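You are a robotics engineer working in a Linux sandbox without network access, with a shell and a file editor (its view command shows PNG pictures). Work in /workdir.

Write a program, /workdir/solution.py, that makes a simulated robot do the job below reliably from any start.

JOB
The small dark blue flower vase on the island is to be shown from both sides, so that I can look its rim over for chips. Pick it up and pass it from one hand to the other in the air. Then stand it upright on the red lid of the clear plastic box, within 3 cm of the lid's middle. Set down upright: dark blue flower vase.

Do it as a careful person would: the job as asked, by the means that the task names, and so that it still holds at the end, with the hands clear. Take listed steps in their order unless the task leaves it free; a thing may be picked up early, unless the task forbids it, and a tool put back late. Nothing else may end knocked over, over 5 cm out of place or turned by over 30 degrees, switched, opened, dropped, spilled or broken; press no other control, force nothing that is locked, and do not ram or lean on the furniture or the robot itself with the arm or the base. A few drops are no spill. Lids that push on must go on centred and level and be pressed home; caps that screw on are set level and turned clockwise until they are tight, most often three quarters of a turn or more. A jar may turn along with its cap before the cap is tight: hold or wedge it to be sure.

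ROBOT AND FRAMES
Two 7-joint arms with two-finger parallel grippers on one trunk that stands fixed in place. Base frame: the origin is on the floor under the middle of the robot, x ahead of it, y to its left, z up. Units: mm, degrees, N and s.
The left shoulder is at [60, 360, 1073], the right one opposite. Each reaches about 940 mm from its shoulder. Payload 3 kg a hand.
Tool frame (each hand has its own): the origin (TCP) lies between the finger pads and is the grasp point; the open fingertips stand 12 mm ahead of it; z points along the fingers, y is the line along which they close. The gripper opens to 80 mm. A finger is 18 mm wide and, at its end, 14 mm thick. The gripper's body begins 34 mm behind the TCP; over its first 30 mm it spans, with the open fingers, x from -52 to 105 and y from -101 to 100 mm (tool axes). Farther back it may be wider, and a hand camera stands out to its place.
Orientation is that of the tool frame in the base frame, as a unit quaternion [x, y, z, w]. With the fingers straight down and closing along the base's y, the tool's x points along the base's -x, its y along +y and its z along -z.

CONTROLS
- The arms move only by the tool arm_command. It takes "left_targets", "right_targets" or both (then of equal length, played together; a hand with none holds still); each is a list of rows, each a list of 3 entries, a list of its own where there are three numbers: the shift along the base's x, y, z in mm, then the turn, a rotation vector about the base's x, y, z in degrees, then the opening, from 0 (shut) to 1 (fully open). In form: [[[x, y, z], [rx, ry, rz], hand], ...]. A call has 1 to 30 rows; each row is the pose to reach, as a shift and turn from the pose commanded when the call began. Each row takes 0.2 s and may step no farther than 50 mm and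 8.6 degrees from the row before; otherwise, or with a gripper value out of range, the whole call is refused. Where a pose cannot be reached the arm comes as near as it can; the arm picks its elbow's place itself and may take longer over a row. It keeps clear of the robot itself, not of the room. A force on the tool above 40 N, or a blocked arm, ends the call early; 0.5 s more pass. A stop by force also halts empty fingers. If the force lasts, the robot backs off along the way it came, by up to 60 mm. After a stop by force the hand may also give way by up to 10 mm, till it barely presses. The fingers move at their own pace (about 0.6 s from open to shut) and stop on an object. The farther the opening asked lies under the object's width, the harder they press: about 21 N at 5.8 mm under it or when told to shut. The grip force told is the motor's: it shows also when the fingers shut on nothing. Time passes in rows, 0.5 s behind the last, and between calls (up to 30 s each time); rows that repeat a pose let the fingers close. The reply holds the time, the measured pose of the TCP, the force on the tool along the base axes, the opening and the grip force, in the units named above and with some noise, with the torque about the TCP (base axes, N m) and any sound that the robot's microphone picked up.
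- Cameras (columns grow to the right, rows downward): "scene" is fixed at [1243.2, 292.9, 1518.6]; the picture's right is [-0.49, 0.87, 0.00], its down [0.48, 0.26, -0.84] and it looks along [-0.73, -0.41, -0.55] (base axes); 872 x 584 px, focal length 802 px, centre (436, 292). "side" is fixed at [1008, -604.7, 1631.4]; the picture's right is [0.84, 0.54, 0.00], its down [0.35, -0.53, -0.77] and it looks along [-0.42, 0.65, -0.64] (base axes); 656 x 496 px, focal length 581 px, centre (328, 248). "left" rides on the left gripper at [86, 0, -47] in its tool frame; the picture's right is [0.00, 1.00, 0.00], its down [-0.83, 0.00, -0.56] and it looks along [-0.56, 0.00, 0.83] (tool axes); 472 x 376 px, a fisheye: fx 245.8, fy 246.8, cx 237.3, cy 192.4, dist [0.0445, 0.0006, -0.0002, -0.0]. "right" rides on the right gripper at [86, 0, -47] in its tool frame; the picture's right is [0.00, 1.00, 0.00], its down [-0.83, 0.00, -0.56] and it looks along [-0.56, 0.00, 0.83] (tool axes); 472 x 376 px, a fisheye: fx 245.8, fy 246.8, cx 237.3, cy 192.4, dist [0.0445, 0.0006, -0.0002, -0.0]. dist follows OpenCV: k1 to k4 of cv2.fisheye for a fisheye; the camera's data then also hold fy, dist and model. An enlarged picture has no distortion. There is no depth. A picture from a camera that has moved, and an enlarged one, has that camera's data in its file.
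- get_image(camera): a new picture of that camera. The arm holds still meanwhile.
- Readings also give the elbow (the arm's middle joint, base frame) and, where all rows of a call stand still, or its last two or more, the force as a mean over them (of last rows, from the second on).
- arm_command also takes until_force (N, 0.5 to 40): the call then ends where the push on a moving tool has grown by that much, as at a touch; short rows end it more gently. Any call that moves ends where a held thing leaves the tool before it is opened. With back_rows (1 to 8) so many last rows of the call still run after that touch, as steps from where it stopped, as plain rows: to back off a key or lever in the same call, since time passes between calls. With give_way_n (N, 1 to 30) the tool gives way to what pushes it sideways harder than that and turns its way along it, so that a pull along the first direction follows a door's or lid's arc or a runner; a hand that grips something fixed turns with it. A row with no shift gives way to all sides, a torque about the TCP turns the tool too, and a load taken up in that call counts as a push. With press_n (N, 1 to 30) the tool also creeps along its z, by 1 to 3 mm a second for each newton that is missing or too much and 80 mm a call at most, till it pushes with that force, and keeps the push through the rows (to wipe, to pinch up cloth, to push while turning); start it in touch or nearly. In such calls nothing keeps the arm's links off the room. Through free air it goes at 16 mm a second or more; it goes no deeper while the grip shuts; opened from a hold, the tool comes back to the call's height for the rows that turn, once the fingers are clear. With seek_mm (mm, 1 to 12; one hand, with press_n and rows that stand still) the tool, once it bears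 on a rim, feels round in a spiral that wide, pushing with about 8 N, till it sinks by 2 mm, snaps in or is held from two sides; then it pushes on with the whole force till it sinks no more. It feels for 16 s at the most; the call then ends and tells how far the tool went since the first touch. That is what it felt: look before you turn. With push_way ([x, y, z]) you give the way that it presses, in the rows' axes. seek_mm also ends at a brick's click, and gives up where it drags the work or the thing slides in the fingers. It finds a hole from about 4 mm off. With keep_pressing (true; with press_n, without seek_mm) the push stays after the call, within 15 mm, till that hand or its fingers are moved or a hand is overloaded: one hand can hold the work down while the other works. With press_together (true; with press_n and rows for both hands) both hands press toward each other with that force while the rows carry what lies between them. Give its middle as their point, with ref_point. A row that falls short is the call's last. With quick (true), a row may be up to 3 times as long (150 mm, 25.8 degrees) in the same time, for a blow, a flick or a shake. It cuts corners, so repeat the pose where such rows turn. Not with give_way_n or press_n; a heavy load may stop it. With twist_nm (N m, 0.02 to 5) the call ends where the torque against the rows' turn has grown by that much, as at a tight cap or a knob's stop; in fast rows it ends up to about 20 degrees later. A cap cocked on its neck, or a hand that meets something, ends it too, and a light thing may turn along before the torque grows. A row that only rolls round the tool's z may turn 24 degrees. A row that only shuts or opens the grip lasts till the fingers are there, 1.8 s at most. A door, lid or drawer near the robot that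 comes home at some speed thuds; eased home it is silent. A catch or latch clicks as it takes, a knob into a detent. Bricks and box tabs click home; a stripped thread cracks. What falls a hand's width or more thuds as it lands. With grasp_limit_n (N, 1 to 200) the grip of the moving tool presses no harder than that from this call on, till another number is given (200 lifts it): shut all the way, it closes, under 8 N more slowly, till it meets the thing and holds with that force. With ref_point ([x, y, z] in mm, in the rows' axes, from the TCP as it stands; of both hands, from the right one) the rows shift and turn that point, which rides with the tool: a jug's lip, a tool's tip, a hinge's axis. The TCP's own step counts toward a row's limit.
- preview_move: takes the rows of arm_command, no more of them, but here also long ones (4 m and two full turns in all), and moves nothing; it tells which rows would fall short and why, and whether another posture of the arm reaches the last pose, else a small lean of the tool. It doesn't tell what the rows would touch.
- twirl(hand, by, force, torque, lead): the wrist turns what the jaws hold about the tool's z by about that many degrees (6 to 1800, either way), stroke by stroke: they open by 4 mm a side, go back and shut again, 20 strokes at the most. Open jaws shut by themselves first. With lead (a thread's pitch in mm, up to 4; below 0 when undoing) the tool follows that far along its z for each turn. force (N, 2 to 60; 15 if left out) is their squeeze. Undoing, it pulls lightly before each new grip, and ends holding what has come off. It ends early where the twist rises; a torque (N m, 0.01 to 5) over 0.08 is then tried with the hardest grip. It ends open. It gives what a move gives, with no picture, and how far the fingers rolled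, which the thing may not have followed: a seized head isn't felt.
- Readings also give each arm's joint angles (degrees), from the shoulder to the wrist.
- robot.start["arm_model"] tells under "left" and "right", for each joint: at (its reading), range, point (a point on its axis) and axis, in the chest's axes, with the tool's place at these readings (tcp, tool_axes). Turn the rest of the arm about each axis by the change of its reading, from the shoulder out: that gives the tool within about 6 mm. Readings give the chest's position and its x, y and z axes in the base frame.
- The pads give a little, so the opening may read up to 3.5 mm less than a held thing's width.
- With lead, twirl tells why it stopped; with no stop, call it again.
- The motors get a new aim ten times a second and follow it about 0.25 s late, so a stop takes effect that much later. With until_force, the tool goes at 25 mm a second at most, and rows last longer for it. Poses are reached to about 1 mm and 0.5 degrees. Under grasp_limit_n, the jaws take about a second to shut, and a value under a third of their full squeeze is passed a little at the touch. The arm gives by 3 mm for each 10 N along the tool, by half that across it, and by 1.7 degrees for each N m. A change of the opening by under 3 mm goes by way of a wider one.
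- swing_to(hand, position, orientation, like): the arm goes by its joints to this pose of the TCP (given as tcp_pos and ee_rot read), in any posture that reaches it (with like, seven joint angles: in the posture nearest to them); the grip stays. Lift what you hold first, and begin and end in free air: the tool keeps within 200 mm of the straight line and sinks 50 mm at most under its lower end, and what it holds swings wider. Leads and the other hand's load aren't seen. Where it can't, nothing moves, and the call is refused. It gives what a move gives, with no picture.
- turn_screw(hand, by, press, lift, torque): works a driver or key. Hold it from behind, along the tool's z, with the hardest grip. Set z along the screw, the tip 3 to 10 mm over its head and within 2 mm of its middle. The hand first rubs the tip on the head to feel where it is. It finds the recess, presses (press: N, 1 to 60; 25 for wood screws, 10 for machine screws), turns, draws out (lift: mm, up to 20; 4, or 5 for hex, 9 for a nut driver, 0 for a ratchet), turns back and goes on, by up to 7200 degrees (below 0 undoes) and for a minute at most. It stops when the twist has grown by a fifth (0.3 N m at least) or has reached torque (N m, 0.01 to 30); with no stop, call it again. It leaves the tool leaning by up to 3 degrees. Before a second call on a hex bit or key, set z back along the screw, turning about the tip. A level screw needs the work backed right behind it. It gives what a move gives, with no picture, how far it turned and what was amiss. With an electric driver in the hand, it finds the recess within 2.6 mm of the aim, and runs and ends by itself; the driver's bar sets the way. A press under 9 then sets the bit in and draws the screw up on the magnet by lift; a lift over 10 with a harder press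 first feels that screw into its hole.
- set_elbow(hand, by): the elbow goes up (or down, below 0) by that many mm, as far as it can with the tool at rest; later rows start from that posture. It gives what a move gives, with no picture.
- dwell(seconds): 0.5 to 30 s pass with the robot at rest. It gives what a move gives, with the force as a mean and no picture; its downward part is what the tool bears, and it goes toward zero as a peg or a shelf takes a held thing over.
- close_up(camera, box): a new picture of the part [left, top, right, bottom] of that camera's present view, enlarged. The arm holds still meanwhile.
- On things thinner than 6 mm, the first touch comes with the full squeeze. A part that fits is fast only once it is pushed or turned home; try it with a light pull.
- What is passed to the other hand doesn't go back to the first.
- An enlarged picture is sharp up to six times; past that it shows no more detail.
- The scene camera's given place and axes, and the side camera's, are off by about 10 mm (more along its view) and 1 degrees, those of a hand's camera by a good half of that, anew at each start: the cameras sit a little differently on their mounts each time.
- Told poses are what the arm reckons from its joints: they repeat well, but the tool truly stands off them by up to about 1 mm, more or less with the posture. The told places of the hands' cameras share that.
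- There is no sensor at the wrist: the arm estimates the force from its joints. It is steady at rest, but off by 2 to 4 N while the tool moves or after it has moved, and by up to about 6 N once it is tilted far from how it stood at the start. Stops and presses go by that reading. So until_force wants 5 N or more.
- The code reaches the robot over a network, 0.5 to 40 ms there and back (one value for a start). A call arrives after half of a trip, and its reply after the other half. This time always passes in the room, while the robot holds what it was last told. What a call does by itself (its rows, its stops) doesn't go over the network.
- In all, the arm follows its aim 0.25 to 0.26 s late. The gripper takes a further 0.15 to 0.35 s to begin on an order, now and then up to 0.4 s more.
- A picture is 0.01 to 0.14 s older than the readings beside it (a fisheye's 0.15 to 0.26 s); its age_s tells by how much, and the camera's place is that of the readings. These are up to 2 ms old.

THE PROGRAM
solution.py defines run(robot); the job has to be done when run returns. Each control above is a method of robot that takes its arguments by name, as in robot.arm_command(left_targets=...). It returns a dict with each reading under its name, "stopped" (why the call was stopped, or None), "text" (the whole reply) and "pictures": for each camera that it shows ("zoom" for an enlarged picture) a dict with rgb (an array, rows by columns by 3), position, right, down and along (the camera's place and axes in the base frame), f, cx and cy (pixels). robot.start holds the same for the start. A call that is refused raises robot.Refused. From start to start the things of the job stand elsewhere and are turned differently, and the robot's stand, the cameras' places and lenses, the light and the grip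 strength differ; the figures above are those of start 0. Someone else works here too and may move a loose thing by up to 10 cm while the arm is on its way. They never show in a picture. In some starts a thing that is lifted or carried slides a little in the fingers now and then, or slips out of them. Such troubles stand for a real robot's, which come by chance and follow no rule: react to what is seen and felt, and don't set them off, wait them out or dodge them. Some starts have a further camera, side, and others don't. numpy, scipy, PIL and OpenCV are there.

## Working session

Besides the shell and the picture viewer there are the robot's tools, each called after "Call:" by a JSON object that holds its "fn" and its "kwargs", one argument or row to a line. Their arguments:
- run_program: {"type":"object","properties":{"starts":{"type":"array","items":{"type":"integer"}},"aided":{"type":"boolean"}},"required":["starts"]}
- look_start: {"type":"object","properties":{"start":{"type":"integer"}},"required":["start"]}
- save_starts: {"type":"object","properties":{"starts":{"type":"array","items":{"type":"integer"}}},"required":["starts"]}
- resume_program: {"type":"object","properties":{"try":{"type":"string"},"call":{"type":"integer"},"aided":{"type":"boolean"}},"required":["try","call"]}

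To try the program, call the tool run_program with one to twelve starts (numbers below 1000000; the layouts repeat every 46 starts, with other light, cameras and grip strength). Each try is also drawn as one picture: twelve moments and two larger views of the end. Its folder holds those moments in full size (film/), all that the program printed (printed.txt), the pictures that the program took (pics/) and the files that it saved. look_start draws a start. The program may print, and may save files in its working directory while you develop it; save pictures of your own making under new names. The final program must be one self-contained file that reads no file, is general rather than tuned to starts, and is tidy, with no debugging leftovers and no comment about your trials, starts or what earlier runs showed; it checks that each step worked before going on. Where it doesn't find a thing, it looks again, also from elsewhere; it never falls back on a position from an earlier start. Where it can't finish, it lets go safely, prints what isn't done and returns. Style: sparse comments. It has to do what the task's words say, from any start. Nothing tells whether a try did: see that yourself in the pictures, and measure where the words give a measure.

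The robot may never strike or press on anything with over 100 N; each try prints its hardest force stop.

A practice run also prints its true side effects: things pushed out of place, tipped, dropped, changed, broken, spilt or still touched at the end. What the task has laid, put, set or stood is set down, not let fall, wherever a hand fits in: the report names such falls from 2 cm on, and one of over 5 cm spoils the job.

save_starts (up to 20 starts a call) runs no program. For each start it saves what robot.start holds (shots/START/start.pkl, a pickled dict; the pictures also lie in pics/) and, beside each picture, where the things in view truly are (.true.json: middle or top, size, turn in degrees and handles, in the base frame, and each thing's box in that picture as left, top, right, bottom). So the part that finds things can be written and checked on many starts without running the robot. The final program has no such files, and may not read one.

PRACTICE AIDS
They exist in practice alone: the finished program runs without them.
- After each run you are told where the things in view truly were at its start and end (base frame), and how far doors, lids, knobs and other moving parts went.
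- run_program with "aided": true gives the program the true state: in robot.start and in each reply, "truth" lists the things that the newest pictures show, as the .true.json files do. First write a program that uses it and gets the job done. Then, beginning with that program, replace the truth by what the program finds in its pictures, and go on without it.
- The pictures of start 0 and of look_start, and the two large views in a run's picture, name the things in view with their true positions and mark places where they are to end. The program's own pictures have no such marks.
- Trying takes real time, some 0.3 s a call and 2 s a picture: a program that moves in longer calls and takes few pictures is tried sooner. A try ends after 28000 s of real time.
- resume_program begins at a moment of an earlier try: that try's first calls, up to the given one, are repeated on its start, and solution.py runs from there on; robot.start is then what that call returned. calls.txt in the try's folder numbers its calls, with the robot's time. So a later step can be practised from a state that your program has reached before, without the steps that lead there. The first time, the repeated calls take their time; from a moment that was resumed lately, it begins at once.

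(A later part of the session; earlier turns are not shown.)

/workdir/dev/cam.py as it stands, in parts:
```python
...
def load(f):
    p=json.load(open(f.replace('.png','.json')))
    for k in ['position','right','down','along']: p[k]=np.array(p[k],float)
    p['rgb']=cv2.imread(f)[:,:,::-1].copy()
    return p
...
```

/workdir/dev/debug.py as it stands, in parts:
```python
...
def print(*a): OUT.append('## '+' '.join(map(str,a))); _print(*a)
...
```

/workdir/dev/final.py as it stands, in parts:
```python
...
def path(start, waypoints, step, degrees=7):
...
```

View /workdir/runs/065_start384365/film.png

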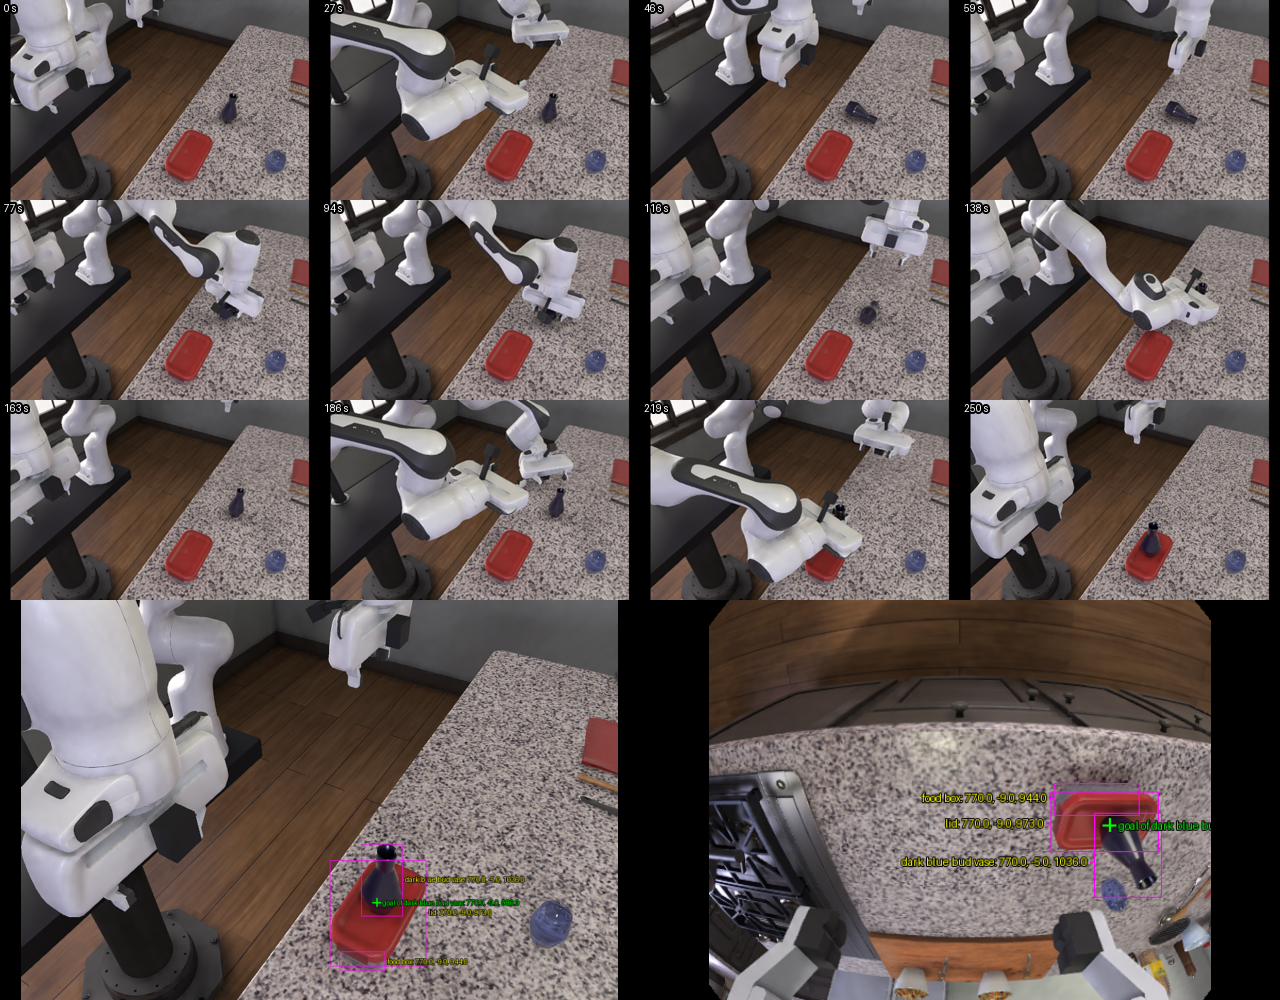

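```bash
cd /workdir; ls runs/065_start384365/pics | grep png | tr '\n' ' '; cat runs/065_start384365/calls.txt | awk '{printf "%s:%s:%s  ", $1,$2,substr($4,1,7)}'
```

```text
000_left.png 000_right.png 000_scene.png 000_side.png 002_left.png 005_left.png 008_right.png 011_right.png 022_left.png 026_left.png 031_left.png 040_left.png 041_right.png 060_left.png 064_left.png 069_left.png 073_left.png 106_left.png 107_right.png 119_left.png 121_left.png 125_left.png 130_left.png 134_left.png 145_left.png 146_right.png 170_left.png 171_right.png 181_left.png 185_left.png 190_left.png 194_left.png 203_left.png 204_right.png 213_left.png 214_right.png 223_left.png 224_right.png 246_left.png 247_right.png 1:1.1:dwell  2:1.1:get_ima  3:2.1:arm_com  4:3.1:dwell  5:3.1:get_ima  6:5.0:dwell  7:5.0:get_ima  8:6.1:arm_com  9:7.1:dwell  10:7.1:get_ima  11:16.5:preview  12:16.6:preview  13:16.6:preview  14:16.6:preview  15:21.3:arm_com  16:21.3:preview  17:26.6:arm_com  18:27.6:dwell  19:27.6:get_ima  20:27.8:preview  21:29.1:arm_com  22:30.1:dwell  23:30.1:get_ima  24:30.4:preview  25:31.6:arm_com  26:32.6:dwell  27:32.7:get_ima  28:35.1:arm_com  29:35.1:preview  30:40.7:arm_com  31:40.7:preview  32:45.4:arm_com  33:46.4:dwell  34:46.4:get_ima  35:46.5:get_ima  36:50.7:preview  37:53.6:arm_com  38:53.6:preview  39:55.5:arm_com  40:55.5:preview  41:55.5:preview  42:55.6:preview  43:55.6:preview  44:55.6:preview  45:55.6:preview  46:55.7:preview  47:55.7:preview  48:55.8:preview  49:55.8:preview  50:59.1:arm_com  51:60.1:dwell  52:60.1:get_ima  53:60.3:preview  54:61.8:arm_com  55:62.8:dwell  56:62.8:get_ima  57:63.0:preview  58:63.9:arm_com  59:64.9:dwell  60:64.9:get_ima  61:65.1:preview  62:66.2:arm_com  63:67.2:dwell  64:67.2:get_ima  65:69.5:arm_com  66:71.5:arm_com  67:73.0:arm_com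  68:74.4:arm_com  69:76.0:arm_com  70:77.3:arm_com  71:78.2:arm_com  72:79.5:arm_com  73:80.5:dwell  74:81.6:arm_com  75:82.7:arm_com  76:83.8:arm_com  77:84.9:arm_com  78:86.0:arm_com  79:87.1:arm_com  80:89.1:arm_com  81:90.2:arm_com  82:91.3:arm_com  83:92.8:arm_com  84:94.3:arm_com  85:96.8:arm_com  86:96.8:preview  87:100.5:arm_com  88:100.5:preview  89:102.6:arm_com  90:103.6:dwell  91:103.6:get_ima  92:103.7:get_ima  93:107.8:preview  94:109.6:arm_com  95:109.6:preview  96:111.6:arm_com  97:111.6:preview  98:111.7:preview  99:111.7:preview  100:116.1:arm_com  101:117.1:dwell  102:117.1:get_ima  103:118.8:dwell  104:118.9:get_ima  105:119.0:preview  106:120.7:arm_com  107:121.7:dwell  108:121.7:get_ima  109:121.9:preview  110:122.8:arm_com  111:123.8:dwell  112:123.8:get_ima  113:124.0:preview  114:125.1:arm_com  115:126.1:dwell  116:126.1:get_ima  117:128.4:arm_com  118:131.1:arm_com  119:132.6:arm_com  120:134.1:arm_com  121:135.3:arm_com  122:136.7:arm_com  123:138.2:arm_com  124:139.2:dwell  125:139.2:get_ima  126:139.3:get_ima  127:139.6:preview  128:140.5:arm_com  129:141.8:arm_com  130:142.8:dwell  131:143.9:arm_com  132:145.1:arm_com  133:146.2:arm_com  134:147.3:arm_com  135:148.4:arm_com  136:150.3:arm_com  137:151.4:arm_com  138:152.5:arm_com  139:154.1:arm_com  140:155.8:arm_com  141:158.1:arm_com  142:158.1:preview  143:162.8:arm_com  144:162.8:preview  145:165.6:arm_com  146:166.6:dwell  147:166.6:get_ima  148:166.7:get_ima  149:170.7:preview  150:170.7:preview  151:170.7:preview  152:170.8:preview  153:176.2:arm_com  154:176.2:preview  155:181.5:arm_com  156:182.5:dwell  157:182.5:get_ima  158:182.7:preview  159:184.0:arm_com  160:185.0:dwell  161:185.0:get_ima  162:185.2:preview  163:186.5:arm_com  164:187.5:dwell  165:187.5:get_ima  166:187.6:preview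  167:188.7:arm_com  168:189.8:dwell  169:189.8:get_ima  170:191.9:arm_com  171:193.8:arm_com  172:195.3:arm_com  173:196.7:arm_com  174:198.9:arm_com  175:199.8:arm_com  176:200.8:dwell  177:200.8:get_ima  178:200.9:get_ima  179:204.7:arm_com  180:206.2:arm_com  181:207.3:arm_com  182:208.4:arm_com  183:210.1:arm_com  184:211.6:arm_com  185:212.6:dwell  186:212.6:get_ima  187:212.7:get_ima  188:213.2:preview  189:214.6:arm_com  190:216.0:arm_com  191:217.8:arm_com  192:219.3:arm_com  193:220.4:arm_com  194:221.4:dwell  195:221.4:get_ima  196:221.6:get_ima  197:223.7:arm_com  198:224.7:dwell  199:225.8:arm_com  200:226.9:arm_com  201:228.1:arm_com  202:229.2:arm_com  203:230.3:arm_com  204:231.4:arm_com  205:232.5:arm_com  206:233.6:arm_com  207:235.1:arm_com  208:236.6:arm_com  209:238.5:arm_com  210:240.2:arm_com  211:240.2:preview  212:244.9:arm_com  213:244.9:preview  214:249.0:arm_com  215:250.0:dwell  216:250.0:get_ima  217:250.1:get_ima  
```

```bash
cd /workdir; python3 - <<'E'
import cv2,json,numpy as np
d='runs/065_start384365/pics/'
ims=[cv2.imread(d+n+'_left.png') for n in ('022','026','031')]
cv2.imwrite('dev/fall_384365.png',np.hstack(ims))
for n in ('022','026','031'):
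    j=json.load(open(d+n+'_left.json')); print(n,{k:j[k] for k in j if k in('position','along','age_s')})
E
```

```text
022 {'position': [701.3, 363.9, 1248.5], 'along': [0.4843, -0.5582, -0.6737], 'age_s': 0.156}
026 {'position': [729.5, 333.4, 1183.1], 'along': [0.4921, -0.5592, -0.6671], 'age_s': 0.16}
031 {'position': [742.8, 319.1, 1120.1], 'along': [0.4864, -0.5623, -0.6687], 'age_s': 0.175}
```

View /workdir/dev/fall_384365.png

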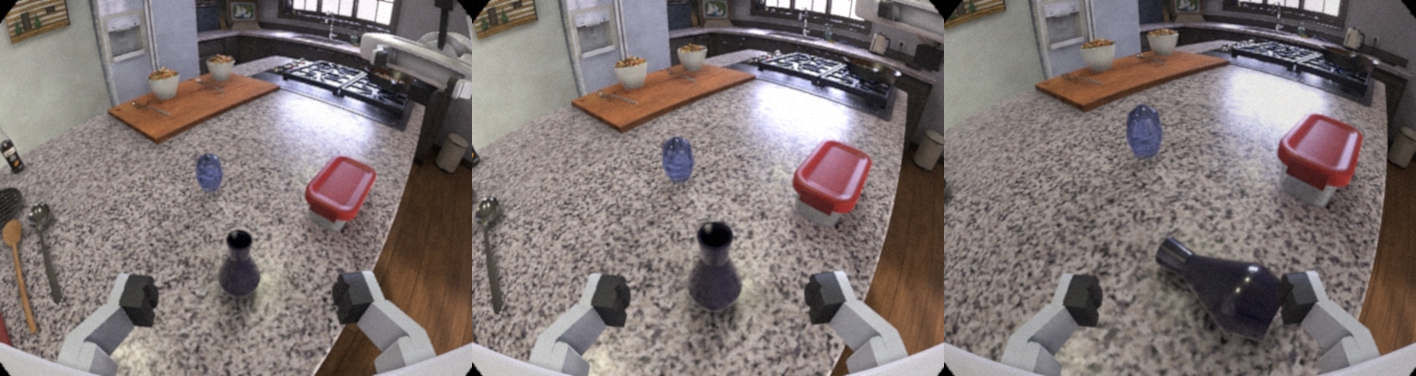

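```bash
cd /workdir; python3 - <<'E'
import cv2,json,glob,os,numpy as np
tiles=[]
for d in sorted(glob.glob('runs/06[45]_start*')):
    if not os.path.isdir(d+'/pics'): continue
    if len(d.split('start')[1])<6: continue
    names=sorted(os.path.basename(p)[:-4] for p in glob.glob(d+'/pics/*.png') if not os.path.basename(p).startswith('000'))
    pairs=[(a,b) for a,b in zip(names,names[1:]) if a.endswith('left') and b.endswith('right') and int(b[:3])-int(a[:3])==1]
    P=lambda n:np.array(json.load(open(f'{d}/pics/{n}.json'))['position'])
    low=[(a,b) for a,b in pairs if P(b)[2]<1200]
    print(d[-6:],[(a[:3],int(P(a)[2]),int(P(b)[2]),int(np.linalg.norm(P(a)-P(b)))) for a,b in low])
    a=cv2.imread(f'{d}/pics/{low[0][1]}.png'); b=cv2.imread(f'{d}/pics/{low[1][0]}.png')
    t=cv2.resize(np.hstack([a,b]),(472,188),interpolation=cv2.INTER_AREA)
    cv2.putText(t,d[-6:],(4,16),0,0.55,(0,255,255),2); tiles.append(t)
cv2.imwrite('dev/pass_check.png',np.vstack([np.hstack(tiles[i:i+4]) for i in range(0,24,4)]))
E
```

```text
103001 [('045', 1156, 1156, 144), ('056', 1222, 1129, 214), ('066', 1222, 1173, 438)]
113017 [('061', 1155, 1154, 144), ('072', 1222, 1129, 213), ('084', 1222, 1169, 496)]
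123029 [('045', 1157, 1157, 143), ('056', 1224, 1131, 214), ('066', 1224, 1174, 428)]
133042 [('045', 1157, 1157, 144), ('056', 1223, 1131, 214), ('066', 1223, 1174, 430)]
143056 [('082', 1157, 1156, 145), ('093', 1223, 1130, 213), ('105', 1223, 1174, 494)]
153063 [('045', 1157, 1157, 143), ('056', 1223, 1130, 215), ('066', 1224, 1175, 415)]
163078 [('050', 1168, 1158, 142), ('061', 1238, 1141, 214), ('072', 1238, 1193, 431)]
173084 [('048', 1156, 1157, 143), ('059', 1222, 1131, 209), ('069', 1222, 1175, 432)]
183099 [('046', 1156, 1156, 142), ('057', 1223, 1130, 214), ('068', 1223, 1178, 428)]
193105 [('068', 1155, 1156, 144), ('079', 1222, 1129, 213), ('090', 1222, 1189, 429)]
203118 [('047', 1156, 1156, 143), ('058', 1223, 1129, 214), ('067', 1223, 1173, 373), ('073', 1223, 1174, 443)]
213127 [('047', 1157, 1157, 144), ('058', 1224, 1130, 215), ('067', 1224, 1173, 393), ('072', 1224, 1176, 429)]
304211 [('045', 1157, 1157, 143), ('056', 1223, 1129, 215), ('067', 1223, 1173, 432)]
314236 [('045', 1156, 1157, 142), ('050', 1160, 1157, 142), ('061', 1227, 1133, 215), ('071', 1227, 1173, 427)]
324259 [('046', 1157, 1156, 142), ('057', 1223, 1131, 213), ('068', 1223, 1175, 439)]
334262 [('045', 1156, 1157, 143), ('056', 1224, 1130, 215), ('067', 1223, 1182, 425)]
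344287 [('045', 1158, 1158, 141), ('056', 1225, 1131, 216), ('067', 1225, 1176, 424)]
354303 [('045', 1159, 1159, 141), ('056', 1225, 1132, 214), ('067', 1225, 1196, 423)]
364328 [('069', 1156, 1156, 143), ('080', 1223, 1129, 214), ('091', 1223, 1181, 430)]
374341 [('044', 1158, 1159, 143), ('048', 1164, 1159, 143), ('059', 1230, 1138, 217), ('070', 1230, 1177, 439)]
384365 [('203', 1157, 1156, 143), ('213', 1224, 1130, 213), ('223', 1224, 1191, 427)]
394380 [('046', 1157, 1156, 143), ('057', 1223, 1130, 213), ('068', 1223, 1191, 423)]
404394 [('048', 1157, 1157, 144), ('059', 1223, 1130, 215), ('069', 1223, 1195, 426)]
414412 [('047', 1157, 1157, 143), ('058', 1223, 1131, 213), ('069', 1223, 1175, 427)]
```

View /workdir/dev/pass_check.png

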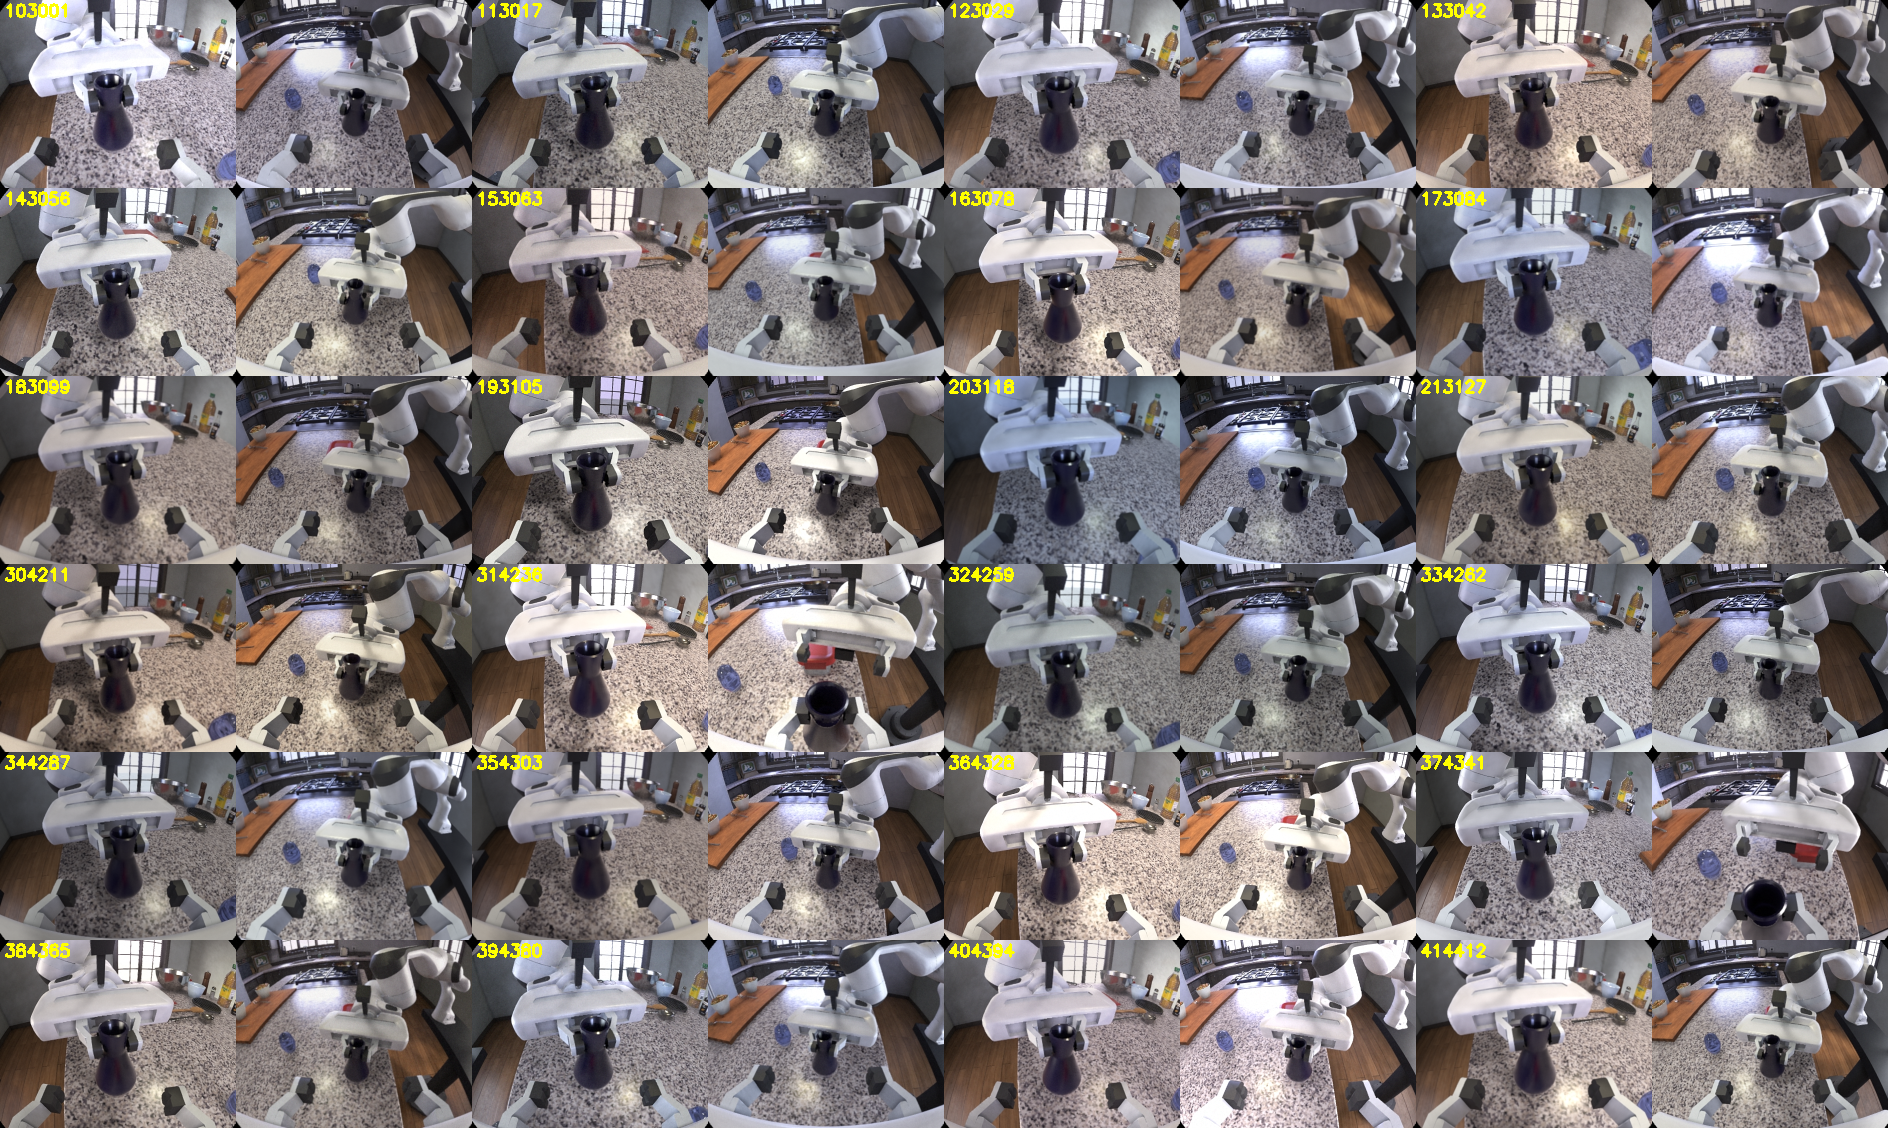

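```bash
cd /workdir; python3 - <<'E'
import cv2,numpy as np
L=[('065_start314236','061_left'),('065_start374341','059_left'),('064_start203118','059_right'),('064_start203118','068_right'),('064_start213127','059_right'),('064_start213127','068_right')]
t=[]
for d,n in L:
    a=cv2.imread(f'runs/{d}/pics/{n}.png'); cv2.putText(a,d[-6:]+' '+n,(4,20),0,0.6,(0,255,255),2); t.append(a)
cv2.imwrite('dev/pass_check2.png',np.hstack([np.vstack(t[i:i+2]) for i in (0,2,4)]))
E
md5sum solution.py runs/065_start414412/solution.py runs/064_start103001/solution.py
```

```text
78daaf75d29832a1f972788ee6b19eb2  solution.py
78daaf75d29832a1f972788ee6b19eb2  runs/065_start414412/solution.py
78daaf75d29832a1f972788ee6b19eb2  runs/064_start103001/solution.py
```

View /workdir/dev/pass_check2.png

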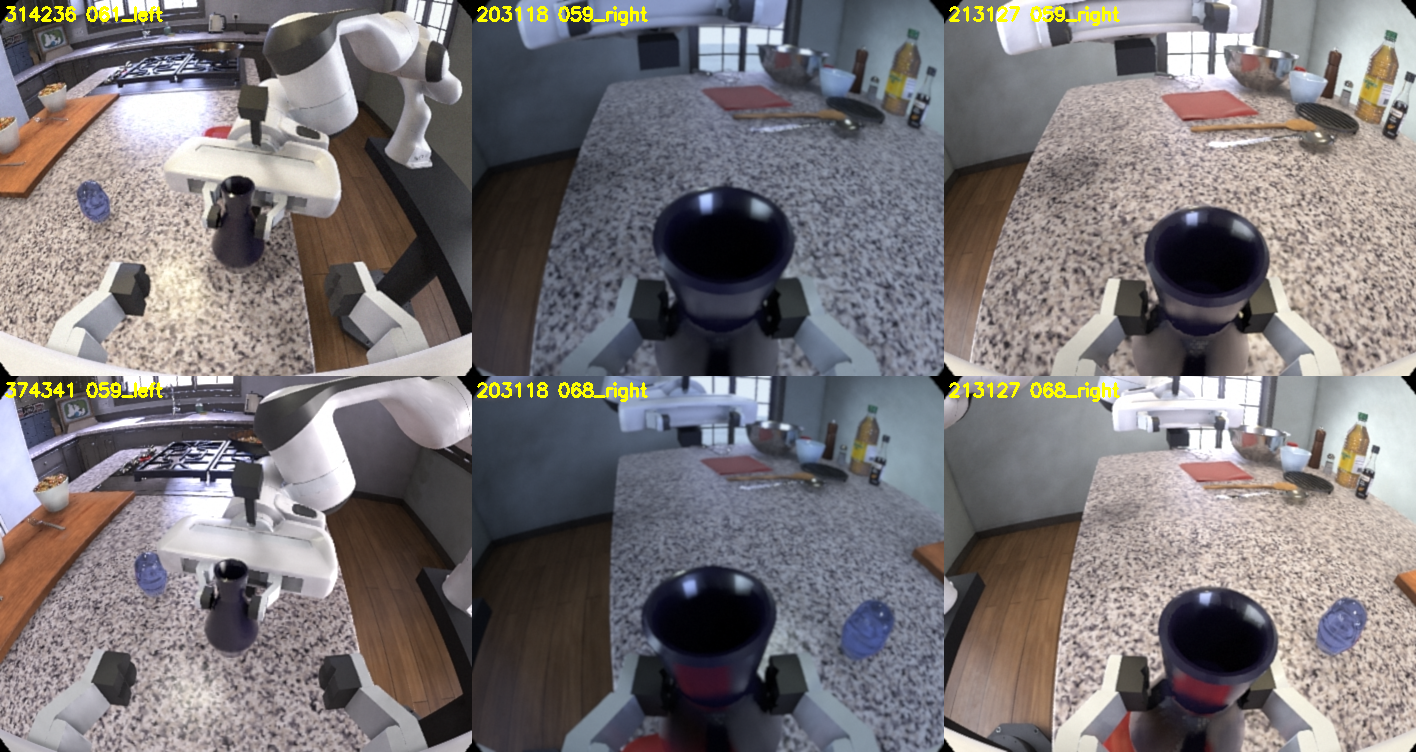

